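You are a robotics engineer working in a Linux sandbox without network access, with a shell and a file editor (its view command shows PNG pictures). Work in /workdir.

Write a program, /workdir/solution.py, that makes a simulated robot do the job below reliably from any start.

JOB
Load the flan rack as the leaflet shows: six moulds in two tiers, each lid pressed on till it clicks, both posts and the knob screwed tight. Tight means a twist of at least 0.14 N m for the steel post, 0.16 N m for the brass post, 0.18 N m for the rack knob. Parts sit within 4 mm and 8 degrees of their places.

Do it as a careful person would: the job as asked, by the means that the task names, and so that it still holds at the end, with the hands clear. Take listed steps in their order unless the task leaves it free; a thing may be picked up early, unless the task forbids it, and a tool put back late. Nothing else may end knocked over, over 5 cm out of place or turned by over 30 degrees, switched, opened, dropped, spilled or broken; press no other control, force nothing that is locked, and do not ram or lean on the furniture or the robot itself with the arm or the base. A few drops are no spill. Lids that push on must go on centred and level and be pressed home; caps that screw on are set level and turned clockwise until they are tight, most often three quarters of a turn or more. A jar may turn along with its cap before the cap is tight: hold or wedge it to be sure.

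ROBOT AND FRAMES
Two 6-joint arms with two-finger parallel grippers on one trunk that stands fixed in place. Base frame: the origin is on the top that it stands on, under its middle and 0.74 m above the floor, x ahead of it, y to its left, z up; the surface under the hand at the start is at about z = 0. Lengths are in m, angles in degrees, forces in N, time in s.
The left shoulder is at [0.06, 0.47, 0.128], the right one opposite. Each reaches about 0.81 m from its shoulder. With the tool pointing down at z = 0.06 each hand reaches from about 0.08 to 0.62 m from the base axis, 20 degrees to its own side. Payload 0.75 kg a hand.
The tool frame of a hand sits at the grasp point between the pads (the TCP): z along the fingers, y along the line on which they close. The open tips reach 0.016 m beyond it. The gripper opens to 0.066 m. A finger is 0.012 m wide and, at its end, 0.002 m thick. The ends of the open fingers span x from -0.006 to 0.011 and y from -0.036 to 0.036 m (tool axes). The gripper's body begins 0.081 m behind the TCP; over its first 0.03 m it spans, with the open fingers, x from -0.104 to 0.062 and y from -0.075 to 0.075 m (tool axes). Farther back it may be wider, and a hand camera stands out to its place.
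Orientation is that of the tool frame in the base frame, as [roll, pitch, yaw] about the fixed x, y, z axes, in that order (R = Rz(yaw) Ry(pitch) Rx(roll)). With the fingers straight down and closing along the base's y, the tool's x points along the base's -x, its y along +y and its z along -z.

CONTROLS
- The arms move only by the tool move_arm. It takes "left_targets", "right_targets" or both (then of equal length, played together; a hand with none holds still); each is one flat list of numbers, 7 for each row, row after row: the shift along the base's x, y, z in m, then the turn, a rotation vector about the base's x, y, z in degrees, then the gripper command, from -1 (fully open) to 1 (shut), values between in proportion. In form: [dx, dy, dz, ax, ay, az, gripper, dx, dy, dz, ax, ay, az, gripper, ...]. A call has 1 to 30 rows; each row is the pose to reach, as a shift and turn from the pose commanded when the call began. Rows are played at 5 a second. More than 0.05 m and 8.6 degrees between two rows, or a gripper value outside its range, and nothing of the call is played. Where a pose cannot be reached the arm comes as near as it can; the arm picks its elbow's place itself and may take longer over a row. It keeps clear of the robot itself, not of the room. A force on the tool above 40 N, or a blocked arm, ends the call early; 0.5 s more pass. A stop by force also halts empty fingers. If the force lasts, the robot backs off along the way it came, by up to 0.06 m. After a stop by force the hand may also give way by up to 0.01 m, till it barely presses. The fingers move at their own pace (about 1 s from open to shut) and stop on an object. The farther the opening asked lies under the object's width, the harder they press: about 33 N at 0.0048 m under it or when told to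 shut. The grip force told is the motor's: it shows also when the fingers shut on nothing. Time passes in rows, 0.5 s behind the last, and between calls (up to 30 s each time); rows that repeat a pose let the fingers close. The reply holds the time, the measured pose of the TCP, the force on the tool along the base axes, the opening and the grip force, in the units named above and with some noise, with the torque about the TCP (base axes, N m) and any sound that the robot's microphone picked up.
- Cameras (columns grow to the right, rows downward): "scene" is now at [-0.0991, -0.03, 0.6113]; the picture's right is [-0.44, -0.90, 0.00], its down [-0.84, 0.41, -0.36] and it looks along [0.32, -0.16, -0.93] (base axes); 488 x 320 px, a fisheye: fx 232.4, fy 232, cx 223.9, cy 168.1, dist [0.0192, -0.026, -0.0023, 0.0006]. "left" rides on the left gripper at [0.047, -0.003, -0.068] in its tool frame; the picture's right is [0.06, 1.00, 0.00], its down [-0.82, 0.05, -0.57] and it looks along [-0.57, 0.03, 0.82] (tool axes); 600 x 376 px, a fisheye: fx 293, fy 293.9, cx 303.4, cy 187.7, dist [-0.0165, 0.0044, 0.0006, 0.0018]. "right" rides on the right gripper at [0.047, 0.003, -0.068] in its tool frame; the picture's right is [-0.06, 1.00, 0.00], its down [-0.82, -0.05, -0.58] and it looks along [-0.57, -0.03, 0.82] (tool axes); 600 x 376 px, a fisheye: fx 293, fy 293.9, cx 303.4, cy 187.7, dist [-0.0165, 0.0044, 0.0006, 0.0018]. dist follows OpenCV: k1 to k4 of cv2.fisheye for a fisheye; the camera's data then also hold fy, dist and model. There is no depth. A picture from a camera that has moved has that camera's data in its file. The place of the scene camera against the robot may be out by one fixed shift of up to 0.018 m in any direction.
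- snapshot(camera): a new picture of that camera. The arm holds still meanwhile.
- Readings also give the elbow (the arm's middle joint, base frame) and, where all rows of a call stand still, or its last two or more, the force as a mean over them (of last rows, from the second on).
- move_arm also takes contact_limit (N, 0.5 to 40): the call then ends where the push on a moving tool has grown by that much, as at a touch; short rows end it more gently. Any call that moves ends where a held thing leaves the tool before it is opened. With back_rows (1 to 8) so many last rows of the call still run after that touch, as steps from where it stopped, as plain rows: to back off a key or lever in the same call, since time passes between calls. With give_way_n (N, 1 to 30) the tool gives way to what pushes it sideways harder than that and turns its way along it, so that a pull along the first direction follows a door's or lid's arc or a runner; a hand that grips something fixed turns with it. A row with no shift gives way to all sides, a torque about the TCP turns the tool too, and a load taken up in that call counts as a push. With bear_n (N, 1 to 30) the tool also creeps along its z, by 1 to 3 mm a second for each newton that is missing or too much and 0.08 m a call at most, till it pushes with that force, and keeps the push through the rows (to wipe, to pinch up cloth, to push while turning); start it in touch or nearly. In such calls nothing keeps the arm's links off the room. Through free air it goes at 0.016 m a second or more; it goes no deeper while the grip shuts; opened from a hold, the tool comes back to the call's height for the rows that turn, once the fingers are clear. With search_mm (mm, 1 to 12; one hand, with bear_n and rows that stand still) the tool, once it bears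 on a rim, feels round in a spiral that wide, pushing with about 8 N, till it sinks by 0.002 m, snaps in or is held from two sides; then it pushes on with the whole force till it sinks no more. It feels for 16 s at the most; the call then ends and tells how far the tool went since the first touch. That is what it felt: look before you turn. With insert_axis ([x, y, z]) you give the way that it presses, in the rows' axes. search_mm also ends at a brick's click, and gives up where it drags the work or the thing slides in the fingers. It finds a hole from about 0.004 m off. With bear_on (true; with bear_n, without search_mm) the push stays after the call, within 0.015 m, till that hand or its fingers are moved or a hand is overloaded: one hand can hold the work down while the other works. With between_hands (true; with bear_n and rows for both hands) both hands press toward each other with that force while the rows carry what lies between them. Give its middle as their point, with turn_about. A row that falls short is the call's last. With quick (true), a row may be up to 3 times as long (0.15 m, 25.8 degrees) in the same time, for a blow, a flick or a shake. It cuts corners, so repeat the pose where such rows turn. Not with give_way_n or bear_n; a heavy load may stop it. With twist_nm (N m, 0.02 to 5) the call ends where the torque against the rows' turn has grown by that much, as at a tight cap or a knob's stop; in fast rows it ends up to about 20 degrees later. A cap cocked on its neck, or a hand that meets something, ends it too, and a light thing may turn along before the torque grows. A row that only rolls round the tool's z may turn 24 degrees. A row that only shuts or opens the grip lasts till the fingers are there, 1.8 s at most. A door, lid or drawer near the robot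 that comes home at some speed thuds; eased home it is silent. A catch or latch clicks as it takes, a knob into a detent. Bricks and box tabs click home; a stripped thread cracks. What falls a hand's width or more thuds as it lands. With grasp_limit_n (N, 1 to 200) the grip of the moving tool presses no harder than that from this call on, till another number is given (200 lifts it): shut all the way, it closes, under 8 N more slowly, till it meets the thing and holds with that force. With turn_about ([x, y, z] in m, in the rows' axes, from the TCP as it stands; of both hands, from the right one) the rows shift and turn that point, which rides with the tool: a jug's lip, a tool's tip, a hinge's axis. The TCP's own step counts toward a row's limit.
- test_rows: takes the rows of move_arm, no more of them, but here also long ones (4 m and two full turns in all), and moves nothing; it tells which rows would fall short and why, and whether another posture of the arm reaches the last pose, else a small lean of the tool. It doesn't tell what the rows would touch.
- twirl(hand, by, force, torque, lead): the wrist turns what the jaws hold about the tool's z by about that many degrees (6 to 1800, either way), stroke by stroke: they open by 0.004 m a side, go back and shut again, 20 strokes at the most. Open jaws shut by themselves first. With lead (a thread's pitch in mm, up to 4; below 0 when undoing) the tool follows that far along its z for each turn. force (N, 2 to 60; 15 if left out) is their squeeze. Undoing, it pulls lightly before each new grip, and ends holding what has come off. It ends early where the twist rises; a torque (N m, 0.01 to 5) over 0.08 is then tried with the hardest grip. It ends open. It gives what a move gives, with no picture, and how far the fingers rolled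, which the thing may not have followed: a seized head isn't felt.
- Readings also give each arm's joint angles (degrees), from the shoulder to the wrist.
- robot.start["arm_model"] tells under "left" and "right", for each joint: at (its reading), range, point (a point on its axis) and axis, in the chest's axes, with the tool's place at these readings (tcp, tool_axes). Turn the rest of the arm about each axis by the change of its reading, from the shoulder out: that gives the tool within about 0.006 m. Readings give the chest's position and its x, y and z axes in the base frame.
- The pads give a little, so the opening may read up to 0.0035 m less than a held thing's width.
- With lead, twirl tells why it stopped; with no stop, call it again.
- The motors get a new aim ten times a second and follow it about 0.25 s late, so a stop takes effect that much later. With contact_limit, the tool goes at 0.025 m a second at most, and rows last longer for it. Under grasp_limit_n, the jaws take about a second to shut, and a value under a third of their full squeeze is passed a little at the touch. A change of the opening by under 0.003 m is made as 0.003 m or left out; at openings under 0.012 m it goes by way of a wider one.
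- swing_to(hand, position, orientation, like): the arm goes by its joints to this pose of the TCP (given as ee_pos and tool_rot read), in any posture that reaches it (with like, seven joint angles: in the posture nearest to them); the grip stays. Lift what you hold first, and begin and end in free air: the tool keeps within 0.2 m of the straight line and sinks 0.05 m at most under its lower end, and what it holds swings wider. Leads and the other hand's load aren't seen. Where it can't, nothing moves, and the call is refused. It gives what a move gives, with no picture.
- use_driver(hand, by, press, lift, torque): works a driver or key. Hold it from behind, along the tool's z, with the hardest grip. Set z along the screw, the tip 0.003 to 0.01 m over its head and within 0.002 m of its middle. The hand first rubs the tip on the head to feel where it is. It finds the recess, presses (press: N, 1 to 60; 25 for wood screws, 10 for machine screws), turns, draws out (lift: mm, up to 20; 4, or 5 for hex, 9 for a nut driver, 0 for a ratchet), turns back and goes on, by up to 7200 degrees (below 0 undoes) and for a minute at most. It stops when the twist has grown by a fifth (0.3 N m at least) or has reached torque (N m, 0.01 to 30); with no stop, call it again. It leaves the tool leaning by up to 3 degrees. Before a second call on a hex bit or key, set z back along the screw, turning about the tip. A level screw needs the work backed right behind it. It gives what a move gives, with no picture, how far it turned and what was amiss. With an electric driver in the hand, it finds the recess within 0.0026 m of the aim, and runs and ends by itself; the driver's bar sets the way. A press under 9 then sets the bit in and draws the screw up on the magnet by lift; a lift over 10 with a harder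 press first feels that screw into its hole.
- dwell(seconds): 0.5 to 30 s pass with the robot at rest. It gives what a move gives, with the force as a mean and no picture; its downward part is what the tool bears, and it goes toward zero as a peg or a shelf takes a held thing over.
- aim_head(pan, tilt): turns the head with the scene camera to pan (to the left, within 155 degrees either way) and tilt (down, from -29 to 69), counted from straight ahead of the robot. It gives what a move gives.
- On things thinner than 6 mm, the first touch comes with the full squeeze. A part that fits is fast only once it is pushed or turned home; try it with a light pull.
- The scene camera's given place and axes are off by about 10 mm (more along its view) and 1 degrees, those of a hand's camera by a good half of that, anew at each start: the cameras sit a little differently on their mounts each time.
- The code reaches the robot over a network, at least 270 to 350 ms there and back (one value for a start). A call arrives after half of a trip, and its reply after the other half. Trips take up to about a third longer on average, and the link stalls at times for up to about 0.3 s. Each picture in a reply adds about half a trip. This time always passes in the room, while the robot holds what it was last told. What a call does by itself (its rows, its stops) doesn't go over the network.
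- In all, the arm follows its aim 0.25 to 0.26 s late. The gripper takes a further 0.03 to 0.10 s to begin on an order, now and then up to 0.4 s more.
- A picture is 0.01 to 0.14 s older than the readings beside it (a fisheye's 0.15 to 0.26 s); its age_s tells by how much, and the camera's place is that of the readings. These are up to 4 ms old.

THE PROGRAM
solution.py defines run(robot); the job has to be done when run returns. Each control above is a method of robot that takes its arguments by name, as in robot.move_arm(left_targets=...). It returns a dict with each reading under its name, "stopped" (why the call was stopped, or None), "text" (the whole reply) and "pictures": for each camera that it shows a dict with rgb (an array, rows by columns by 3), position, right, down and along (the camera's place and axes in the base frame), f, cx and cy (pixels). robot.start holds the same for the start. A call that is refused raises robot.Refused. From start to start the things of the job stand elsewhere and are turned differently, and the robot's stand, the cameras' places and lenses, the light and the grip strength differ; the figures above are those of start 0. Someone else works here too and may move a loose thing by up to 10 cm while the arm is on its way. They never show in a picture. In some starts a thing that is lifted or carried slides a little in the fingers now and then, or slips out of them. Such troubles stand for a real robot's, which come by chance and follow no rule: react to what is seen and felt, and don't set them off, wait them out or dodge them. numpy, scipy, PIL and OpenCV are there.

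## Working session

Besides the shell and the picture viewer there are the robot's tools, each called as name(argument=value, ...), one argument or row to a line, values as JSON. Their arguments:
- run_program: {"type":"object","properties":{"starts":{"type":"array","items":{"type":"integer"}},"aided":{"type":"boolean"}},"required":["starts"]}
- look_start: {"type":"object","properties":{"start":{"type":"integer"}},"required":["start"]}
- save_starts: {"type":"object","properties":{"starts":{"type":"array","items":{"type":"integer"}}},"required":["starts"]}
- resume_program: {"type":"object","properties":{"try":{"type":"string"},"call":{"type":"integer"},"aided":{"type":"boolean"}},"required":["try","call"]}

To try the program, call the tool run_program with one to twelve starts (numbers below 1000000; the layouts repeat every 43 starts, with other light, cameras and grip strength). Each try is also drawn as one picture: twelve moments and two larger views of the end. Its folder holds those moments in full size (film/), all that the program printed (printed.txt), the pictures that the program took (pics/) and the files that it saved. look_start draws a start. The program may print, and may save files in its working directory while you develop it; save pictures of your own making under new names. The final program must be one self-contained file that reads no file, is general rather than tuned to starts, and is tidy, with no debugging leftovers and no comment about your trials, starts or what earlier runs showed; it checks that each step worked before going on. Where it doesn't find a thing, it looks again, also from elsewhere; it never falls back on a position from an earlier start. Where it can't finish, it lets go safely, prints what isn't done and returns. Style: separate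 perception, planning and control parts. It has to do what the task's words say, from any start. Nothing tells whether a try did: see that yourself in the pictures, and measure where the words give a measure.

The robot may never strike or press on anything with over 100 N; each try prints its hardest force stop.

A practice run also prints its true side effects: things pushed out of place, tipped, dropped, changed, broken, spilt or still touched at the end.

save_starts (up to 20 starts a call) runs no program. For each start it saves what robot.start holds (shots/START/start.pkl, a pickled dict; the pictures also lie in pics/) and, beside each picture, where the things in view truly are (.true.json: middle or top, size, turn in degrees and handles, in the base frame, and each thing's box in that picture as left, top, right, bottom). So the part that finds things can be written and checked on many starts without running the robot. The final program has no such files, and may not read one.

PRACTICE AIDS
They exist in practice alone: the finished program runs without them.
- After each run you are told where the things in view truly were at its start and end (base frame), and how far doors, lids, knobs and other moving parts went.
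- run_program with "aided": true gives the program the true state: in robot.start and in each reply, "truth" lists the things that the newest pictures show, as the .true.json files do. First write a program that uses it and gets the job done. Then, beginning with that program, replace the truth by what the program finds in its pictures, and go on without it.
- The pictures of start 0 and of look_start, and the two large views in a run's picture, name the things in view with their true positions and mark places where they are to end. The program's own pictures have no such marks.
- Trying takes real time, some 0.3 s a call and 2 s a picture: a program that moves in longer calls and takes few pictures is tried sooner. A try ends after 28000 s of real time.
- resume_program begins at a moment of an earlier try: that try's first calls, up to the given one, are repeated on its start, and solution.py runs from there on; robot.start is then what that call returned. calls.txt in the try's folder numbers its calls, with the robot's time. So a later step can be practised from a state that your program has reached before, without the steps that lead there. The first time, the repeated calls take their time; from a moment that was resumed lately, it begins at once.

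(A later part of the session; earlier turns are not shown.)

```bash
cd /workdir && ls -la . src my dev my/src_old && wc -l src/* && cat src/a_geometry.py src/b_picture.py
```

```text
.:
total 84
drwxr-xr-x  9 agent agent  4096 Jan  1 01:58 .
drwxr-xr-x 22 root  root   4096 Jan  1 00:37 ..
drwxr-xr-x  2 agent agent  4096 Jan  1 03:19 dev
drwxr-xr-x  3 agent agent  4096 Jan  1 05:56 my
drwxr-xr-x  2 agent agent  4096 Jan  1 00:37 pics
drwxr-xr-x 22 agent agent  4096 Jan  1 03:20 runs
drwxr-xr-x 22 agent agent  4096 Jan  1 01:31 shots
-rw-r--r--  1 agent agent 43595 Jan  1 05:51 solution.py
drwxr-xr-x  2 agent agent  4096 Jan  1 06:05 src
drwxr-xr-x  3 agent agent  4096 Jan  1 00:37 start0

dev:
total 72
drwxr-xr-x 2 agent agent  4096 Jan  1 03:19 .
drwxr-xr-x 9 agent agent  4096 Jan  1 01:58 ..
-rw-r--r-- 1 agent agent  1592 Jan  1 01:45 e1.py
-rw-r--r-- 1 agent agent  2614 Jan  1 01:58 e2.py
-rw-r--r-- 1 agent agent  9631 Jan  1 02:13 e3.py
-rw-r--r-- 1 agent agent 14493 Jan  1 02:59 e4.py
-rw-r--r-- 1 agent agent  3518 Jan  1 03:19 e5.py
-rw-r--r-- 1 agent agent  2905 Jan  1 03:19 harness.py
-rw-r--r-- 1 agent agent  1351 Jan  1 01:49 kin.py
-rw-r--r-- 1 agent agent  7468 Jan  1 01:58 tmp_parts.py
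-rw-r--r-- 1 agent agent  3203 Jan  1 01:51 vis.py
-rw-r--r-- 1 agent agent  2175 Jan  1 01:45 x0.py

my:
total 202096
drwxr-xr-x 3 agent agent      4096 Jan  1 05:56 .
drwxr-xr-x 9 agent agent      4096 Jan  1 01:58 ..
-rw-r--r-- 1 agent agent   2217274 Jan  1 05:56 a.png
-rw-r--r-- 1 agent agent   1140949 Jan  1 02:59 b.png
-rw-r--r-- 1 agent agent      4217 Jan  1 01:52 basefit.py
-rw-r--r-- 1 agent agent       161 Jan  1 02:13 build.sh
-rw-r--r-- 1 agent agent       802 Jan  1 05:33 cal.py
-rw-r--r-- 1 agent agent     40690 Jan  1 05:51 core.py
-rw-r--r-- 1 agent agent      2757 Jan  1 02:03 dims.py
-rw-r--r-- 1 agent agent      3429 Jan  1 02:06 dims2.py
-rw-r--r-- 1 agent agent      1201 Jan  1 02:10 draw.py
-rw-r--r-- 1 agent agent       402 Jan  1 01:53 err.py
-rw-r--r-- 1 agent agent      1837 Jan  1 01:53 errfit.py
-rw-r--r-- 1 agent agent      2216 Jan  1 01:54 fing.py
-rw-r--r-- 1 agent agent      1955 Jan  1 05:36 fits.py
-rw-r--r-- 1 agent agent       642 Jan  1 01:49 fr.py
-rw-r--r-- 1 agent agent       416 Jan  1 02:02 j.py
-rw-r--r-- 1 agent agent        63 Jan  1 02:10 mk.sh
-rw-r--r-- 1 agent agent   4973271 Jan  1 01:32 mont.png
-rw-r--r-- 1 agent agent       679 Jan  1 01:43 mont.py
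-rw-r--r-- 1 agent agent       667 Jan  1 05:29 mv.py
-rw-r--r-- 1 agent agent    207671 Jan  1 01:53 poses.pkl
-rw-r--r-- 1 agent agent   1516775 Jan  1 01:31 s0.png
-rw-r--r-- 1 agent agent   1556479 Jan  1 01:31 s1.png
-rw-r--r-- 1 agent agent       443 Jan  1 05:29 sc.py
-rw-r--r-- 1 agent agent       524 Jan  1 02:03 show.py
drwxr-xr-x 2 agent agent      4096 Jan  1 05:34 src_old
-rw-r--r-- 1 agent agent      1418 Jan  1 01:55 stiff.py
-rw-r--r-- 1 agent agent 195149762 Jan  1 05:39 survey.pkl
-rw-r--r-- 1 agent agent       497 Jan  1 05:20 sv.py
-rw-r--r-- 1 agent agent      1133 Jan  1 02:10 t1.py
-rw-r--r-- 1 agent agent      2280 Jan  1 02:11 t2.py
-rw-r--r-- 1 agent agent       761 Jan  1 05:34 t3.py
-rw-r--r-- 1 agent agent      3261 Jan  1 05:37 t4.py
-rw-r--r-- 1 agent agent      1961 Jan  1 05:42 t5.py
-rw-r--r-- 1 agent agent      1016 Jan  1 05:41 t6.py
-rw-r--r-- 1 agent agent       453 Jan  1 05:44 t7.py
-rw-r--r-- 1 agent agent      2187 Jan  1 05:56 t8.py
-rw-r--r-- 1 agent agent       718 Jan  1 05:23 tr.py

my/src_old:
total 44
drwxr-xr-x 2 agent agent  4096 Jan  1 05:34 .
drwxr-xr-x 3 agent agent  4096 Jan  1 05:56 ..
-rw-r--r-- 1 agent agent  4329 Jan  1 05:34 a_geometry.py
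-rw-r--r-- 1 agent agent  7697 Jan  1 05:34 b_picture.py
-rw-r--r-- 1 agent agent 11111 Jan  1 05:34 c_parts.py
-rw-r--r-- 1 agent agent  7202 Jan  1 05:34 e_arm.py

src:
total 68
drwxr-xr-x 2 agent agent  4096 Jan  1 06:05 .
drwxr-xr-x 9 agent agent  4096 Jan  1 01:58 ..
-rw-r--r-- 1 agent agent  5282 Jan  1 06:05 a_geometry.py
-rw-r--r-- 1 agent agent  7989 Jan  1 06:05 b_picture.py
-rw-r--r-- 1 agent agent 10633 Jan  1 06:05 c_parts.py
-rw-r--r-- 1 agent agent 16855 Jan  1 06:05 d_search.py
-rw-r--r-- 1 agent agent 10394 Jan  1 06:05 e_plan.py
  164 src/a_geometry.py
  156 src/b_picture.py
  238 src/c_parts.py
  322 src/d_search.py
  185 src/e_plan.py
 1065 total
"""Load the flan rack: two tiers of three lidded moulds, two posts, shelf, cover and knob.

The file has five parts: geometry, perception, planning, control and the job itself.
Poses are 4 x 4 matrices in the robot's base frame; lengths are in m, angles in rad.
"""
from collections import namedtuple
from functools import partial
from itertools import product

import cv2
import numpy as np
from scipy.ndimage import gaussian_filter1d, maximum_filter1d
from scipy.optimize import least_squares
from scipy.spatial.transform import Rotation

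# ======================================================================================
# Geometry
# ======================================================================================
MM = 0.001
DEG = np.pi / 180
UP = np.array([0.0, 0.0, 1.0])


class Trouble(Exception):
    """A step did not work."""


def rot(vector):
    return cv2.Rodrigues(np.array(vector, float))[0]


def rotvec(matrix):
    return Rotation.from_matrix(matrix).as_rotvec()


def pose(position=(0, 0, 0), rotation=None):
    frame = np.eye(4)
    frame[:3, 3] = position
    if rotation is not None:
        frame[:3, :3] = rotation
    return frame


def inverse(frame):
    return pose(-frame[:3, :3].T @ frame[:3, 3], frame[:3, :3].T)


def apply(frame, points):
    return np.asarray(points) @ frame[:3, :3].T + frame[:3, 3]


def nudged(frame, step):
    """The frame shifted by step[:3] and turned about its own origin by step[3:]."""
    return pose(frame[:3, 3] + step[:3], rot(step[3:]) @ frame[:3, :3])


def step_between(start, end):
    return np.r_[end[:3, 3] - start[:3, 3], rotvec(end[:3, :3] @ start[:3, :3].T)]


def raised(frame, height):
    return pose(frame[:3, 3] + height * UP, frame[:3, :3])


def upright(position, yaw=0.0):
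    return pose(position, rot(yaw * UP))


def yaw_of(frame):
    return np.arctan2(frame[1, 0] - frame[0, 1], frame[0, 0] + frame[1, 1])


def tilt_of(frame):
    return np.arccos(np.clip(frame[2, 2], -1, 1))


def wrap(angle, period=2 * np.pi):
    return (angle + period / 2) % period - period / 2


def heading(angle):
    return np.stack([np.cos(angle), np.sin(angle), 0 * angle], -1)


def flat_distance(a, b):
    return np.hypot(a[0] - b[0], a[1] - b[1])


def span(half, step):
    count = int(round(half / step))
    return np.arange(-count, count + 1) * step


def turned(frame, yaw):
    """The frame turned about its own z."""
    return frame @ upright((0, 0, 0), yaw)


def tool_rotation(yaw, lean=0.0):
    """Fingers down, the camera looking toward yaw, the tips leaning that way by lean."""
    return rot(yaw * UP) @ rot([0, -lean, 0]) @ np.diag([-1.0, 1.0, -1.0])


def tool_yaw(tool):
    return yaw_of(tool[:3, :3] @ tool_rotation(0))


class Kinematics:
    """The six moving joints of one arm, from the robot's own arm model."""

    JOINTS = [0, 1, 3, 4, 5, 6]
    STRAIGHTEST = 14 * DEG

    def __init__(self, model, chest):
        def pick(key):
            return np.array(model[key], float)[self.JOINTS]
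        self.home = pick('at') * DEG
        self.points = pick('point') + chest
        self.axes = pick('axis') / np.linalg.norm(pick('axis'), axis=1)[:, None]
        self.low, self.high = pick('range').T * DEG
        axes = Rotation.from_matrix(np.array(model['tool_axes']).T).as_matrix()
        self.tool = pose(np.array(model['tcp']) + chest, axes)
        self.axes[5] = axes[:, 2] * np.sign(self.axes[5] @ axes[:, 2])
        self.points[5] = self.tool[:3, 3]
        self.shoulder = self.points[1]
        self.wrist = np.r_[apply(inverse(self.tool), self.points[4]), 1]
        self.longest = self.stretch(self.forward(np.r_[self.home[:2], self.STRAIGHTEST, self.home[3:]]))

    def chain(self, q):
        """The tool's pose and its Jacobian."""
        turn, shift, points, axes = np.eye(3), np.zeros(3), [], []
        for axis, point, angle in zip(self.axes, self.points, q - self.home):
            points.append(turn @ point + shift)
            axes.append(turn @ axis)
            turn = turn @ rot(axis * angle)
            shift = points[-1] - turn @ point
        tool = pose(shift, turn) @ self.tool
        return tool, np.vstack([np.cross(axes, tool[:3, 3] - points).T, np.array(axes).T])

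    def forward(self, q):
        return self.chain(q)[0]

    def stretch(self, tools):
        """How far from the shoulder the wrist is at these tool poses."""
        return np.linalg.norm((tools @ self.wrist)[..., :3] - self.shoulder, axis=-1)

    def azimuth(self, point):
        return np.arctan2(point[1] - self.shoulder[1], point[0] - self.shoulder[0])

    def roll(self, tool):
        """How far the camera looks away from the direction in which the arm reaches."""
        return wrap(tool_yaw(tool) - self.azimuth(tool @ self.wrist))

    def solve(self, target, seed):
        """Joint angles near the seed that give this pose, or None."""
        q = np.array(seed, float)
        for _ in range(25):
            tool, jacobian = self.chain(q)
            error = step_between(tool, target)
            if np.abs(error).max() < 1e-6:
                return q
            change = np.linalg.solve(jacobian.T @ jacobian + 1e-7 * np.eye(6), jacobian.T @ error)
            q += change * min(1.0, 0.5 / np.abs(change).max())
        return None


# ======================================================================================
# Perception: pictures and edge fitting
# ======================================================================================
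Edges = namedtuple('Edges', 'points along outward channel sign strength')
Fit = namedtuple('Fit', 'pose support matches spread')


class Picture:
    """A fisheye picture with the pose of its camera (x right, y down, z along the view)."""

    def __init__(self, data, camera=None, joints=None, gap=None):
        self.camera, self.joints, self.gap = camera, joints, gap
        self.rgb = data['rgb'].astype(np.float32)
        self.focal = np.array([data['f'], data.get('fy', data['f'])])
        self.centre = np.array([data['cx'], data['cy']])
        self.dist = np.array(data['dist'], float)
        axes = np.array([data['right'], data['down'], data['along']], float).T
        self.pose = pose(data['position'], Rotation.from_matrix(axes).as_matrix())
        self.channels = {}
        self.hidden = np.zeros(self.rgb.shape[:2], np.float32)

    def pixels(self, points):
        """Pixels of points given in the camera's frame."""
        radius = np.maximum(np.hypot(points[..., 0], points[..., 1]), 1e-9)
        angle = np.arctan2(radius, points[..., 2])
        bent = angle * (1 + angle ** 2 * np.polyval(self.dist[::-1], np.minimum(angle, 1.4) ** 2))
        return points[..., :2] * (bent / radius)[..., None] * self.focal + self.centre

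    def project(self, points):
        return self.pixels(apply(inverse(self.pose), points))

    def channel(self, name):
        if name not in self.channels:
            red, green, blue = self.rgb.transpose(2, 0, 1)
            total = red + green + blue + 30
            self.channels[name] = {
                'colour': lambda: self.rgb,
                'light': lambda: total / 300,
                'shade': lambda: np.log(total),
                'red': lambda: 3 * (red - green) / total,
                'yellow': lambda: (6 * green - red - 5 * blue) / total,
                'warm': lambda: 3 * (red - blue) / total,
            }[name]()
        return self.channels[name]

    def softened(self, name):
        if (name, 'soft') not in self.channels:
            self.channels[name, 'soft'] = cv2.GaussianBlur(self.channel(name), (0, 0), 1.1)
        return self.channels[name, 'soft']

    def sample(self, image, pixels):
        grid = pixels.reshape(-1, pixels.shape[-2], 2).astype(np.float32)
        values = cv2.remap(image, grid[..., 0], grid[..., 1], cv2.INTER_LINEAR,
                           borderMode=cv2.BORDER_REPLICATE)
        return values.reshape(pixels.shape[:-1] + image.shape[2:])

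    def shows(self, pixels):
        """Which pixels lie inside the lens's image and are not behind the fingers."""
        height, width = self.hidden.shape
        inside = np.all((pixels > 3) & (pixels < [width - 4, height - 4]), axis=-1)
        inside &= np.linalg.norm((pixels - self.centre) / self.focal, axis=-1) < 1.04
        return inside & (self.sample(self.hidden, pixels) < 0.01)

    def find_edges(self, frame, edges, reach):
        """Search across each model edge; gives the pixels found, their normals and masks."""
        local = inverse(self.pose) @ frame
        at = self.pixels(apply(local, edges.points))
        along = self.pixels(apply(local, edges.points + 1e-4 * edges.along)) - at
        along /= np.linalg.norm(along, axis=1)[:, None] + 1e-12
        normal = along[:, ::-1] * [1, -1]
        outward = self.pixels(apply(local, edges.points + 1e-4 * edges.outward)) - at
        normal *= np.where((outward * normal).sum(1) < 0, -1, 1)[:, None]
        offsets = np.arange(-reach - 2, reach + 2.01, 0.5)
        grid = at[:, None] + offsets[None, :, None] * normal[:, None]
        image = self.channel(edges.channel)
        profile = sum(self.sample(image, grid + side * along[:, None])
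                      for side in (-1.5, -0.5, 0.5, 1.5)) / 4
        slope = 2 * gaussian_filter1d(profile, 1.6, axis=1, order=1, mode='nearest')
        if edges.channel == 'colour':
            slope = np.linalg.norm(slope, axis=2) / (profile.mean((1, 2))[:, None] + 10)
        slope = slope * edges.sign if edges.sign else np.abs(slope)
        merit = slope * np.exp(-0.5 * (offsets / (1.2 * reach)) ** 2)
        best = merit[:, 4:-4].argmax(1) + 4
        before, peak, after = (slope[np.arange(len(at)), best + k] for k in (-1, 0, 1))
        fine = np.clip(0.5 * (before - after) / (before - 2 * peak + after - 1e-12), -0.5, 0.5)
        found = at + (offsets[best] + 0.5 * fine)[:, None] * normal
        visible = self.shows(at)
        good = (peak >= np.maximum(before, after)) & (peak > edges.strength)
        return found, normal, visible & good & self.shows(found), visible


def circle_edges(radius, height, channel, sign, strength, count=72, centre=(0, 0)):
    outward = heading(np.arange(count) * 2 * np.pi / count)
    points = radius * outward + [centre[0], centre[1], height]
    return Edges(points, np.cross(UP, outward), outward, channel, sign, strength)


def line_edges(start, end, outward, channel, sign, strength, count=12, margin=0.1):
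    start, end = np.array(start, float), np.array(end, float)
    points = start + np.linspace(margin, 1 - margin, count)[:, None] * (end - start)
    along = np.tile((end - start) / np.linalg.norm(end - start), (count, 1))
    return Edges(points, along, np.tile(outward, (count, 1)), channel, sign, strength)


def only(edges, keep):
    return edges._replace(points=edges.points[keep], along=edges.along[keep],
                          outward=edges.outward[keep])


def facing(edges, eye):
    """How squarely each edge's outward side faces the eye, seen from above (tangent of the angle)."""
    sight = eye - edges.points
    return (sight * edges.outward).sum(1) / np.maximum(np.abs(sight[:, 2]), 1e-6)


def fit_edges(picture, model, guess, sigma, reaches, covered=None):
    """Fit a pose so that the model's edges lie on those in the picture.

    model(eye) lists the edges seen from a point in the model's frame; sigma is how far the
    pose may lie from the guess; covered(points) tells which points other parts hide.
    """
    step, to_camera = np.zeros(6), inverse(picture.pose)
    for reach in reaches:
        frame = nudged(guess, step)
        matches, visible = [], 0
        for edges in model(apply(inverse(frame), picture.pose[:3, 3])):
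            if covered is not None and len(edges.points):
                edges = only(edges, ~covered(apply(frame, edges.points)))
            if len(edges.points):
                found, normal, good, shown = picture.find_edges(frame, edges, reach)
                matches.append(np.hstack([edges.points, found, normal])[good])
                visible += shown.sum()
        if sum(map(len, matches)) < 8:
            return Fit(guess, 0.0, 0, sigma)
        points, found, normal = np.split(np.vstack(matches), [3, 5], axis=1)

        def misses(change):
            seen = picture.pixels(apply(to_camera @ nudged(guess, change), points))
            return ((seen - found) * normal).sum(1)

        for scale in np.maximum(reach * np.array([0.6, 0.35, 0.2, 0.12, 0.12]), 0.35):
            miss = misses(step)
            slopes = np.array([misses(step + 1e-6 * unit) - miss for unit in np.eye(6)]).T / 1e-6
            weight = 1 / (1 + (miss / scale) ** 2) / max(scale, 0.6) ** 2
            information = slopes.T @ (slopes * weight[:, None])
            step = step - np.linalg.solve(information + np.diag(sigma ** -2.0),
                                          slopes.T @ (weight * miss) + step / sigma ** 2)
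    close = (np.abs(misses(step)) < 0.9).sum()
    spread = np.sqrt(np.diag(np.linalg.inv(information + np.diag(sigma ** -2.0))))
    return Fit(nudged(guess, step), close / max(visible, 1), close, spread)


def sigmas(flat, height, tilt, turn=1e-6):
    return np.array([flat, flat, height, tilt, tilt, turn], float)
```

```bash
cd /workdir && cat src/c_parts.py
```

```text
# ======================================================================================
# Perception: the parts (each in its own frame, with the origin in the middle of its foot)
# ======================================================================================
PLATE_RADIUS = 90 * MM
RING_CIRCLE, HOLE_CIRCLE = 56 * MM, 70 * MM
BASE_TOP = 14 * MM
SHEET = 2 * MM
HUB_TOP = 14 * MM
STEEL_BODY, BRASS_BODY, STUD = 68 * MM, 57 * MM, 24 * MM
MOULD_TOP = 42 * MM
LID_SEAT = 36.8 * MM
TRAY_FLOOR = 6 * MM
FULL_GAP = 66 * MM
TRUNK_RADIUS = 50 * MM


def arc(radius, height, eye, low=-np.inf, high=np.inf, channel='colour', sign=1, strength=0.03,
        count=48, centre=(0, 0)):
    """That part of a circle whose outside faces the eye by between low and high."""
    edges = circle_edges(radius, height, channel, sign, strength, count, centre)
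    faces = facing(edges, eye)
    return only(edges, (faces > low) & (faces < high))


def flanks(radius, low, high, eye, count=12):
    """The two outlines of an upright cylinder."""
    spread = np.arccos(min(radius / np.hypot(eye[0], eye[1]), 1.0))
    sides = heading(np.arctan2(eye[1], eye[0]) + np.array([spread, -spread]))
    return [line_edges(radius * side + low * UP, radius * side + high * UP, side, 'colour', 1, 0.025,
                       count) for side in sides]


def ring_centres(top):
    return RING_CIRCLE * heading(np.arange(3) * 120 * DEG) + top * UP


def ring_edges(top, eye):
    walls = ((23.1, 0, -np.inf, -0.1, -1), (24.5, 6.8, -np.inf, -0.1, 1),
             (26, 0, 0.3, np.inf, 1), (26, 6.8, 0.3, np.inf, -1))
    return [arc(radius * MM, top + height * MM, eye, low, high, 'shade', sign, 0.03, 40, centre)
            for centre in ring_centres(top) for radius, height, low, high, sign in walls]


def hub_edges(eye):
    return [arc(11 * MM, HUB_TOP, eye, strength=0.02, count=36),
            arc(3.5 * MM, HUB_TOP, eye, count=24)]


def base_edges(eye):
    return [arc(PLATE_RADIUS, BASE_TOP, eye, channel='warm', strength=0.02, count=120)
            ] + ring_edges(BASE_TOP, eye)


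def ringed_edges(eye):
    return [arc(PLATE_RADIUS, SHEET, eye, count=120)] + ring_edges(SHEET, eye)


def shelf_edges(eye):
    return ringed_edges(eye) + hub_edges(eye)


def hubbed_edges(eye):
    return [arc(PLATE_RADIUS, SHEET, eye, count=120)] + hub_edges(eye)


def cover_edges(eye):
    holes = [arc(4.2 * MM, SHEET, eye, low=0, channel='warm', sign=-1, strength=0.04, count=12, centre=centre)
             for centre in HOLE_CIRCLE * heading(np.arange(12) * 30 * DEG)]
    return [arc(PLATE_RADIUS, SHEET, eye, channel='warm', strength=0.04, count=120)] + hub_edges(eye) + holes


def mould_edges(eye):
    return [arc(26.8 * MM, MOULD_TOP, eye, count=72), arc(24.7 * MM, 35.8 * MM, eye, high=-0.2, count=72),
            arc(22 * MM, 0, eye, low=0.3)]


def lid_edges(eye):
    return [arc(29.8 * MM, 6 * MM, eye, high=0, channel='red', sign=-1, count=72),
            arc(29.8 * MM, 0, eye, low=0.02, channel='red', sign=-1, count=72),
            arc(8.6 * MM, 20.7 * MM, eye, channel='shade', sign=0, strength=0.02, count=30)]


def post_edges(body, eye):
    shoulder = arc(9.5 * MM, body, eye, count=40)
    stud = [(np.eye(4), 3 * MM, body, body + STUD)]
    return ([only(shoulder, ~behind(eye, shoulder.points, stud)), arc(9.5 * MM, 0, eye, low=0.15, count=30),
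             arc(3 * MM, body + STUD - MM, eye, high=-0.1, count=20)]
            + flanks(9.5 * MM, 0, body, eye, 20) + flanks(3 * MM, body, body + STUD, eye, 10))


def knob_edges(eye):
    return [arc(15.9 * MM, 28 * MM, eye, high=0.45, channel='shade', count=60)]


class Kind:
    """A sort of part. Sizes are given in mm and degrees.

    solids are its cylinders (radius, from, to) and period the turn after which it looks the same.
    It is gripped where it is width wide, with the finger tips at the height tips, with squeeze N
    and the hand leaning by lean at most. entry is the height over its seat at which it first
    meets that; twist is the torque in N m at which it is tight, if it is screwed on.
    """

    def __init__(self, name, solids, edges, period=0, width=0, tips=0, squeeze=0, lean=0, entry=0, twist=0):
        self.name, self.edges, self.squeeze, self.twist = name, edges, squeeze, twist
        self.solids = [tuple(size * MM for size in solid) for solid in solids]
        self.width, self.tips, self.entry = width * MM, tips * MM, entry * MM
        self.period, self.lean = period * DEG, lean * DEG
        self.radius, self.height = max(solid[0] for solid in self.solids), self.solids[-1][2]
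        self.opening = min(self.width + 18 * MM, FULL_GAP)


RINGED = Kind('ringed plate', [(90, 0, 2)], ringed_edges, period=120)
HUBBED = Kind('plate with a hub', [(90, 0, 2)], hubbed_edges)
BASE = Kind('base', [(90, 0, 14), (3, 14, 26)], base_edges, period=120)
SHELF = Kind('shelf', [(90, 0, 2), (11, 2, 14)], shelf_edges, period=120,
             width=22, tips=4, squeeze=30, lean=32, entry=24)
COVER = Kind('cover', [(90, 0, 2), (11, 2, 14)], cover_edges, period=30,
             width=22, tips=4, squeeze=30, lean=32, entry=24)
MOULD = Kind('mould', [(24, 0, 20), (27, 20, 42)], mould_edges, width=51, tips=22, squeeze=15, lean=16, entry=7)
LID = Kind('lid', [(30, 0, 7), (8.7, 7, 21)], lid_edges, width=16, tips=9.5, squeeze=25, lean=16, entry=5)
STEEL = Kind('steel post', [(9.5, 0, 68), (3, 68, 92)], partial(post_edges, STEEL_BODY),
             width=19, tips=48, squeeze=30, lean=12, entry=12, twist=0.14)
BRASS = Kind('brass post', [(9.5, 0, 57), (3, 57, 81)], partial(post_edges, BRASS_BODY),
             width=19, tips=36, squeeze=30, lean=12, entry=10, twist=0.16)
KNOB = Kind('knob', [(11, 0, 19), (16.5, 19, 29)], knob_edges,
            width=32, tips=14, squeeze=20, lean=16, entry=10, twist=0.18)
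STOCK = {COVER: 1, SHELF: 1, MOULD: 6, LID: 6, BRASS: 1, KNOB: 1, STEEL: 1}


class Thing:
    """A part and where it was last seen."""

    def __init__(self, of_kind, at):
        self.kind, self.pose = of_kind, at

    @property
    def position(self):
        return self.pose[:3, 3]

    def solids(self):
        return [(self.pose,) + solid for solid in self.kind.solids]


class Rack:
    """The base and the parts that have been put on it, in their order."""

    def __init__(self, base):
        self.parts = [base]

    @property
    def base(self):
        return self.parts[0]

    def move_to(self, base_pose):
        change = base_pose @ inverse(self.base.pose)
        for part in self.parts:
            part.pose = change @ part.pose

    def edges(self, eye):
        """The edges that show of the uppermost plate and what stands on it, in the base's frame."""
        tier = self.parts[max(k for k, part in enumerate(self.parts) if part.kind.period):]
        tier = [Thing(part.kind, inverse(self.base.pose) @ part.pose) for part in tier]
        groups = {}
        for part in tier:
            others = solids_of(other for other in tier[1:] if other is not part)
            for edges in part.kind.edges(apply(inverse(part.pose), eye)):
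                points, turn = apply(part.pose, edges.points), part.pose[:3, :3].T
                rows = np.hstack([points, edges.along @ turn, edges.outward @ turn])
                groups.setdefault(edges[3:], []).append(rows[~behind(eye, points, others)])
        return [Edges(*np.split(np.vstack(rows), 3, axis=1), *look) for look, rows in groups.items()]


def solids_of(things):
    return [solid for thing in things for solid in thing.solids()]


def behind(eye, points, solids, margin=1.2 * MM):
    """Which points have one of the cylinders between them and the eye."""
    hidden = np.zeros(len(points), bool)
    for frame, radius, low, high in solids:
        start = apply(inverse(frame), eye)
        sight = apply(inverse(frame), points) - start
        crossings = (np.array([[low], [high]]) - start[2]) / np.where(sight[:, 2] == 0, 1e-9, sight[:, 2])
        enter, leave = np.clip(np.sort(crossings, axis=0), 0, 0.998)
        nearest = np.clip(-sight[:, :2] @ start[:2] / ((sight[:, :2] ** 2).sum(1) + 1e-12), enter, leave)
        miss = np.linalg.norm(start[:2] + nearest[:, None] * sight[:, :2], axis=1)
        hidden |= (leave > enter) & (miss < radius + margin)
    return hidden


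# ======================================================================================
# Perception: the robot's own fingers
# ======================================================================================
TIP = np.array([2.5, 0, 16]) * MM


def finger_corners(gap, side, heights):
    """The four corners of a finger's cross-section, at these heights over its tip (tool frame)."""
    front, back = -1.42 * MM - 0.36 * heights, 8.53 * MM + 0.192 * heights
    inner, outer = gap / 2 + 0.1 * heights, gap / 2 + 1.68 * MM + 0.46 * heights
    return np.array([np.c_[x, side * y, TIP[2] - heights]
                     for x, y in ((front, inner), (back, inner), (back, outer), (front, outer))])


def finger_edges(gap):
    edges = []
    for side in (1, -1):
        front, back, outer, _ = finger_corners(gap, side, np.array([0, 25, 40]) * MM)
        edges += [line_edges(back[0], front[0], [0, -side, 0], 'light', 1, 0.04, 10, 0.2),
                  line_edges(front[0], front[2], [0, -side, 0], 'light', 1, 0.04, 20, 0.06),
                  line_edges(outer[0], outer[1], [1, side, 0], 'light', 1, 0.04, 16, 0.06)]
    return edges


def hide_fingers(picture, tool, gap):
    mask = np.zeros(picture.hidden.shape, np.uint8)
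    for side in (1, -1):
        outline = picture.project(apply(tool, finger_corners(gap, side, np.arange(0, 73, 8) * MM)))
        for k in range(outline.shape[1] - 1):
            hull = cv2.convexHull(outline[:, k:k + 2].reshape(-1, 2).round().astype(np.int32))
            cv2.fillConvexPoly(mask, hull, 1)
    picture.hidden = cv2.dilate(mask, np.ones((9, 9), np.uint8)).astype(np.float32)


def locate_fingers(picture, tool, gap):
    edges = finger_edges(gap)
    points, outward = (np.vstack([e[field] for e in edges]) for field in (0, 2))
    steps = np.arange(-15, 15.1, 1.5) * MM
    shifts = np.stack(np.meshgrid(steps, steps, steps), -1).reshape(-1, 1, 3)
    outside, inside = (picture.sample(picture.channel('shade'),
                                      picture.project(apply(tool, points + shifts + side * outward)))
                       for side in (1.2 * MM, -1.2 * MM))
    best = shifts[np.clip(outside - inside, -1, 1).sum(1).argmax(), 0]
    return fit_edges(picture, lambda eye: edges, tool @ pose(best),
                     sigmas(10 * MM, 10 * MM, 0.7 * DEG, 0.7 * DEG), (6, 4, 2, 2))
```

```bash
cd /workdir && cat src/d_search.py
```

```text
# ======================================================================================
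# Perception: locating a part whose place is roughly known
# ======================================================================================
def edge_contrast(picture, edges, frames):
    """For each of many trial frames, how much of an edge shows at each model point (0 to 1)."""
    local = inverse(picture.pose) @ frames
    at = picture.pixels(edges.points @ local[:, :3, :3].transpose(0, 2, 1) + local[:, None, :3, 3])
    middle = local[len(local) // 2]
    along, outward = (picture.pixels(apply(middle, edges.points + 1e-4 * way))
                      - picture.pixels(apply(middle, edges.points)) for way in (edges.along, edges.outward))
    normal = along[:, ::-1] * [1, -1] / (np.linalg.norm(along, axis=1)[:, None] + 1e-12)
    normal *= np.where((outward * normal).sum(1) < 0, -1.5, 1.5)[:, None]
    image = picture.softened(edges.channel)
    outside, inside = picture.sample(image, at + normal), picture.sample(image, at - normal)
    slope = (outside - inside) / 3
    if edges.channel == 'colour':
        slope = np.linalg.norm(slope, axis=-1) / ((outside + inside).mean(-1) / 2 + 10)
    slope = slope * edges.sign if edges.sign else np.abs(slope)
    return np.tanh(np.maximum(slope, 0) / (2 * edges.strength)) * picture.shows(at)


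def best_frame(picture, model, frames, blockers=(), favour=1.0):
    """That one of the trial frames in which the model's edges show best."""
    middle, eye = frames[len(frames) // 2], picture.pose[:3, 3]
    score = np.zeros(len(frames))
    for edges in model(apply(inverse(middle), eye)):
        edges = only(edges, ~behind(eye, apply(middle, edges.points), blockers))
        if len(edges.points):
            score += edge_contrast(picture, edges, frames).sum(1)
    return frames[(score * favour).argmax()]


def shifted_frames(frame, *ranges):
    """The frame at every point of a grid of shifts along the base's axes."""
    shifts = np.stack(np.meshgrid(*ranges, indexing='ij'), -1).reshape(-1, 3)
    frames = np.tile(frame, (len(shifts), 1, 1))
    frames[:, :3, 3] += shifts
    return frames


def locate(picture, model, guess, sigma, blockers=(), reaches=(4, 3, 2, 2)):
    eye = picture.pose[:3, 3]
    return fit_edges(picture, model, guess, sigma, reaches, lambda points: behind(eye, points, blockers))


def with_pattern(picture, kind, frame):
    """The plate's frame, turned so that its rings or holes lie on those in the picture."""
    yaws, top = span(kind.period / 2, DEG), kind.solids[0][2]
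    pattern = heading(yaws[:, None] + np.arange(0, 2 * np.pi - 1e-6, kind.period))[:, :, None]
    around = heading(np.arange(40) * 9 * DEG)

    def circle(channel, centres, radius):
        pixels = picture.project(apply(frame, centres + radius * MM * around))
        return np.where(picture.shows(pixels), picture.sample(picture.channel(channel), pixels), np.nan)

    if kind is COVER:
        hole, sheet = (circle('warm', HOLE_CIRCLE * pattern + top * UP, radius) for radius in (2, 8))
        contrast = np.clip(hole - sheet, -0.5, 0.5)
    else:
        inside, wall, outside = (circle('shade', RING_CIRCLE * pattern + (top + 3.4 * MM) * UP, radius)
                                 for radius in (18, 24.2, 31))
        contrast = np.clip(np.minimum(inside, outside) - wall, -0.2, 0.2)
    return turned(frame, yaws[np.nansum(contrast, axis=(1, 2)).argmax()])


def sight(picture, kind, guess, blockers=(), tilt=0.4 * DEG):
    """Locate a part that stands within a few millimetres of the guess."""
    flat = span(6 * MM, MM)
    guess = best_frame(picture, kind.edges, shifted_frames(guess, flat, flat, span(4.5 * MM, 1.5 * MM)), blockers)
    if kind.period:
        return locate(picture, kind.edges, with_pattern(picture, kind, guess),
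                      sigmas(3 * MM, 2 * MM, tilt, 3 * DEG), blockers)
    return locate(picture, kind.edges, guess, sigmas(3 * MM, 2 * MM, tilt), blockers)


def sight_held(picture, kind, tool, hold):
    """Locate a part in the fingers, where it may have slid, tipped or turned."""
    slips = np.array(list(product(span(9 * MM, MM), span(9 * MM, MM), span(21 * DEG, 3 * DEG))))
    pads = TIP - [0, 0, 6 * MM]
    changes = np.tile(np.eye(4), (len(slips), 1, 1))
    changes[:, :3, :3] = Rotation.from_rotvec(slips[:, 2:] * [0, 1, 0]).as_matrix()
    changes[:, :3, 3] = pads - changes[:, :3, :3] @ pads + slips[:, [0, 0, 1]] * [1, 0, 1]
    favour = 1 - 0.08 * np.linalg.norm(slips / slips.max(0), axis=1)
    guess = best_frame(picture, (HUBBED if kind.period else kind).edges, tool @ changes @ hold, favour=favour)
    if kind.period:
        return locate(picture, kind.edges, with_pattern(picture, kind, guess), sigmas(3 * MM, 3 * MM, 3 * DEG, 3 * DEG))
    return locate(picture, kind.edges, guess, sigmas(2 * MM, 2 * MM, 2 * DEG))


def sight_rack(picture, rack, blockers=(), within=6 * MM):
    """Locate the base by all that shows of the rack."""
    flat = span(within, max(within / 50, 1.2 * MM))
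    guess = upright(rack.base.position * [1, 1, 0], yaw_of(rack.base.pose))
    guess = best_frame(picture, rack.edges, shifted_frames(guess, flat, flat, [0]), blockers)
    return locate(picture, rack.edges, guess, sigmas(4 * MM, 3 * MM, 0.5 * DEG, 3 * DEG), blockers, (8, 4, 3, 2, 2))


# ======================================================================================
# Perception: searching the table
# ======================================================================================
class Grid:
    """Places on the table, rows along x and columns along y."""

    STEP = 2 * MM

    def __init__(self, low, high):
        xs, ys = (np.arange(a, b, self.STEP) for a, b in zip(low[:2], high))
        self.points = np.stack(np.meshgrid(xs, ys, [0.0], indexing='ij'), -1)[:, :, 0]
        self.shape = self.points.shape[:2]

    def distances(self, centre):
        return np.hypot(self.points[..., 0] - centre[0], self.points[..., 1] - centre[1])

    def view(self, picture, channel, height):
        """The picture redrawn on the level plane at this height, and where it shows that plane."""
        pixels, eye = picture.project(self.points + height * UP), picture.pose[:3, 3]
        steep = self.distances(eye) < 1.7 * (eye[2] - height)
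        return picture.sample(picture.channel(channel), pixels), picture.shows(pixels) & steep


TABLE = Grid((-0.1, -0.7), (0.72, 0.7))

# From above, each part shows discs (heights, radii in mm) that differ from what lies around them.
Look = namedtuple('Look', 'channel contrast heights inside outside')
LOOKS = {
    RINGED: Look('yellow', -0.15, [5], 80, 100),
    BASE: Look('yellow', -0.15, [14], 80, 100),
    SHELF: Look('yellow', -0.15, [2], 80, 100),
    COVER: Look('warm', -0.6, [2], 80, 100),
    MOULD: Look('yellow', 0.3, [41], 20, 32),
    LID: Look('red', 0.6, [5], 24, 36),
    KNOB: Look('shade', -0.6, [22], 8, 26),
    STEEL: Look('yellow', -0.12, [69], 4, 16),
    BRASS: Look('yellow', 0.25, [12, 32, 52], 3, 17),
}


def likeness(pictures, kind, grid, level=TRAY_FLOOR / 2):
    """For each place, how much it looks as if such a part stood there (up to 1)."""
    look = LOOKS[kind]
    total, weight = np.zeros((2,) + grid.shape, np.float32)
    pad = int(look.outside * MM / grid.STEP) + 2

    def shifted(image, radius, angle):
        row, column = pad + np.round(radius * MM / grid.STEP * heading(angle)[:2]).astype(int)
        return image[row:row + grid.shape[0], column:column + grid.shape[1]]

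    for picture, height in product(pictures, look.heights):
        values, seen = grid.view(picture, look.channel, level + height * MM)
        values, seen = (np.pad(image, pad) for image in (cv2.GaussianBlur(values, (0, 0), 1.1) / look.contrast, seen))
        for angle in np.arange(8) * np.pi / 8:
            places = [(radius, angle + half) for half in (0, np.pi) for radius in (look.inside, look.outside)]
            a, beside_a, b, beside_b = (shifted(values, *place) for place in places)
            shown = np.all([shifted(seen, *place) for place in places], axis=0)
            total += shown * np.tanh(np.minimum(a - beside_a, b - beside_b))
            weight += shown
    return total / (weight + 2 * len(look.heights))


def peaks(score, grid, spacing, count, least):
    """The best places on a score map, at least spacing apart."""
    score, found = score.copy(), []
    while len(found) < count and score.max() > least:
        found.append(grid.points[np.unravel_index(score.argmax(), grid.shape)])
        score[grid.distances(found[-1]) < spacing] = least
    return found


def likeliest_place(picture, kind, near, within):
    """The place near the given one that looks most like such a part, or None."""
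    half = within + LOOKS[kind].outside * MM
    grid = Grid(near - half, near + half)
    places = peaks(likeness([picture], kind, grid, near[2]) * (grid.distances(near) < within), grid, 0, 1, 0.15)
    return places[0] + near[2] * UP if places else None


def sight_plate(picture, kind, near, yaw=0.0):
    """Locate a plate from a rough place, with a camera whose tilt may be off."""
    def rim(eye):
        return kind.edges(eye)[:1]

    place = likeliest_place(picture, kind, near, 0.07)
    guess = upright(near if place is None else place, yaw)
    guess = best_frame(picture, rim, shifted_frames(guess, *[span(12 * MM, 2 * MM)] * 3))
    guess = locate(picture, rim, guess, sigmas(10 * MM, 10 * MM, 4 * DEG), reaches=(8, 6, 4, 3)).pose
    return locate(picture, kind.edges, with_pattern(picture, kind, guess),
                  sigmas(10 * MM, 10 * MM, 4 * DEG, 4 * DEG), reaches=(6, 4, 3, 2, 2))


def best_sighting(pictures, place, sighting):
    """The best fit that sighting(picture) gives in those pictures that show most around the place."""
    around = place + 70 * MM * heading(np.arange(24) * 15 * DEG)
    pictures = sorted(pictures, key=lambda picture: flat_distance(picture.pose[:3, 3], place)
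                      - picture.shows(picture.project(around)).mean())
    return max(map(sighting, pictures[:3]), key=lambda fit: fit.support * fit.matches)


def find_plates(pictures):
    """Rough places of the base and the shelf: the two ringed plates, the base nearer the middle."""
    fits, around = [], 50 * MM * heading(np.arange(12) * 30 * DEG)
    for picture in pictures:
        for place in peaks(likeness([picture], RINGED, TABLE), TABLE, 0.15, 3, 0.35):
            is_blue = np.median(picture.sample(picture.channel('warm'), picture.project(place + around))) < -0.15
            if not is_blue:
                fits.append(sight_plate(picture, RINGED, place + TRAY_FLOOR * UP))
    places = []
    for fit in sorted(fits, key=lambda fit: -fit.support):
        if fit.support > 0.5 and all(flat_distance(fit.pose[:3, 3], place) > 0.15 for place in places):
            places.append(fit.pose[:3, 3] * [1, 1, 0])
    if len(places) < 2:
        raise Trouble('the base and the shelf are not both in view')
    return sorted(places[:2], key=lambda place: abs(place[1]))


def hide_things(pictures, things):
    around = heading(np.arange(24) * 15 * DEG)
    for picture, (frame, radius, low, high) in product(pictures, solids_of(things)):
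        rims = np.vstack([(radius + 3 * MM) * around + height * UP for height in (low, high)])
        hull = cv2.convexHull(picture.project(apply(frame, rims)).round().astype(np.int32))
        cv2.fillConvexPoly(picture.hidden, hull, 1)


def depth_in(mask):
    return cv2.distanceTransform(mask.astype(np.uint8), cv2.DIST_L2, 5) * Grid.STEP


def grown(mask, distance):
    """The mask widened by this distance; narrowed if it is negative."""
    return depth_in(~mask) <= distance if distance > 0 else depth_in(mask) > -distance


class Ground:
    """What covers the table: bare wood, trays, or something foreign that has to be kept clear of."""

    def __init__(self, pictures, things):
        seen_by, floor_by, tray_by = np.zeros((3,) + TABLE.shape)
        for camera in {picture.camera for picture in pictures}:
            views = [(*TABLE.view(picture, 'yellow', 3 * MM), TABLE.view(picture, 'red', 3 * MM)[0])
                     for picture in pictures if picture.camera == camera]
            colours = np.vstack([np.c_[yellow[seen], red[seen]] for yellow, seen, red in views])
            wood = np.median(colours[(colours[:, 0] > 0.38) & (colours[:, 1] > 0.14)], axis=0)
            for yellow, seen, red in views:
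                floor = seen & (cv2.blur(yellow, (3, 3)) > wood[0] - 0.2)
                seen_by += seen
                floor_by += floor
                tray_by += floor & (cv2.blur(red, (3, 3)) < wood[1] - 0.17)
        floor = floor_by > 0.4 * seen_by
        tray = floor & (tray_by > 0.5 * floor_by)
        covered = [TABLE.distances(thing.position) < thing.kind.radius + 10 * MM for thing in things]
        labels = cv2.connectedComponents(grown(np.any([floor] + covered, axis=0), -6 * MM).astype(np.uint8))[1]
        self.table = grown(grown(labels == 1 + np.bincount(labels.ravel())[1:].argmax(), 31 * MM), -25 * MM)
        self.tray = grown(grown(tray, -4 * MM), 4 * MM) & self.table
        self.wood = floor & self.table & ~tray
        self.foreign = grown(grown((seen_by > 0) & ~self.table, -10 * MM), 10 * MM)

    def level(self, place, radius):
        """The height of what a part stands on, judged by what lies around it."""
        around = np.abs(TABLE.distances(place) - radius - 15 * MM) < 5 * MM
        return TRAY_FLOOR if self.tray[around].sum() > self.wood[around].sum() else 0.0


def take_stock(pictures, known):
    """Find the ground and the loose parts, other than those that are known."""
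    hide_things(pictures, known)
    free = TABLE.distances((0, 0)) > TRUNK_RADIUS + 20 * MM
    found, ground = [], None
    for kind, count in STOCK.items():
        if kind.twist and ground is None:
            ground = Ground(pictures, known + found)
            free &= grown(ground.table, -8 * MM)
        count -= sum(thing.kind is kind for thing in known)
        places = peaks(likeness(pictures, kind, TABLE) * free, TABLE, 1.8 * kind.radius, count, 0.35) if count else []
        things = [Thing(kind, upright(place + TRAY_FLOOR / 2 * UP)) for place in places]
        for thing in things if kind.period else ():
            fit = best_sighting(pictures, thing.position, partial(sight_plate, kind=kind, near=thing.position))
            thing.pose = turned(thing.pose, yaw_of(fit.pose))
        hide_things(pictures, things)
        found += things
    for thing in found:
        thing.pose[2, 3] = ground.level(thing.position, thing.kind.radius)
    return ground, found


# ======================================================================================
# Perception: the errors in the arms' readings
# ======================================================================================
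def solve_calibration(kin, mount, sightings, height):
    """Joint offsets and camera mount that make several sightings of one plate agree.

    A sighting is the joints' readings and the camera's pose in the plate's frame. Also gives
    the plate's pose and the misfit, which is about 1 if all agree.
    """
    first = kin.forward(sightings[0][0]) @ mount @ inverse(sightings[0][1])
    plate = upright([*first[:2, 3], height], yaw_of(first))
    aligned = []
    for q, camera in sightings:
        turn = yaw_of(kin.forward(q) @ mount @ inverse(camera)) - yaw_of(plate)
        aligned.append((q, upright((0, 0, 0), turn - wrap(turn, BASE.period)) @ camera))
    noise = sigmas(0.3 * MM, 0.3 * MM, 0.1 * DEG, 0.1 * DEG)
    prior = np.r_[np.array([0.6, 0.6, 0.6, 2, 2, 2]) * DEG, [0.2 * MM] * 3, np.array([0.15, 0.4, 0.15]) * DEG,
                  sigmas(30 * MM, MM, 1e-5, 1)]

    def misses(scaled):
        x = scaled * prior
        return np.concatenate([step_between(kin.forward(q + x[:6]) @ nudged(mount, x[6:12]),
                                            nudged(plate, x[12:]) @ camera) / noise
                               for q, camera in aligned] + [scaled])

    result = least_squares(misses, np.zeros(18))
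    x = result.x * prior
    return x[:6], nudged(mount, x[6:12]), nudged(plate, x[12:]), np.sqrt(np.mean(result.fun ** 2))


def shoulder_errors(shoulders, sightings):
    """The turn of each arm about its shoulder that brings their sightings of the base together."""
    slopes = np.array([[*np.cross(UP, seen[:3, 3] - shoulder)[:2], 1] for shoulder, seen in zip(shoulders, sightings)])
    miss = np.r_[(sightings[1] - sightings[0])[:2, 3], wrap(yaw_of(sightings[1]) - yaw_of(sightings[0]), BASE.period)]
    noise = np.array([2 * MM, 2 * MM, 0.6 * DEG])
    system = np.vstack([slopes.T * [1, -1] / noise[:, None], np.eye(2) / (1.5 * DEG)])
    return np.linalg.lstsq(system, np.r_[miss / noise, 0, 0], rcond=None)[0]
```

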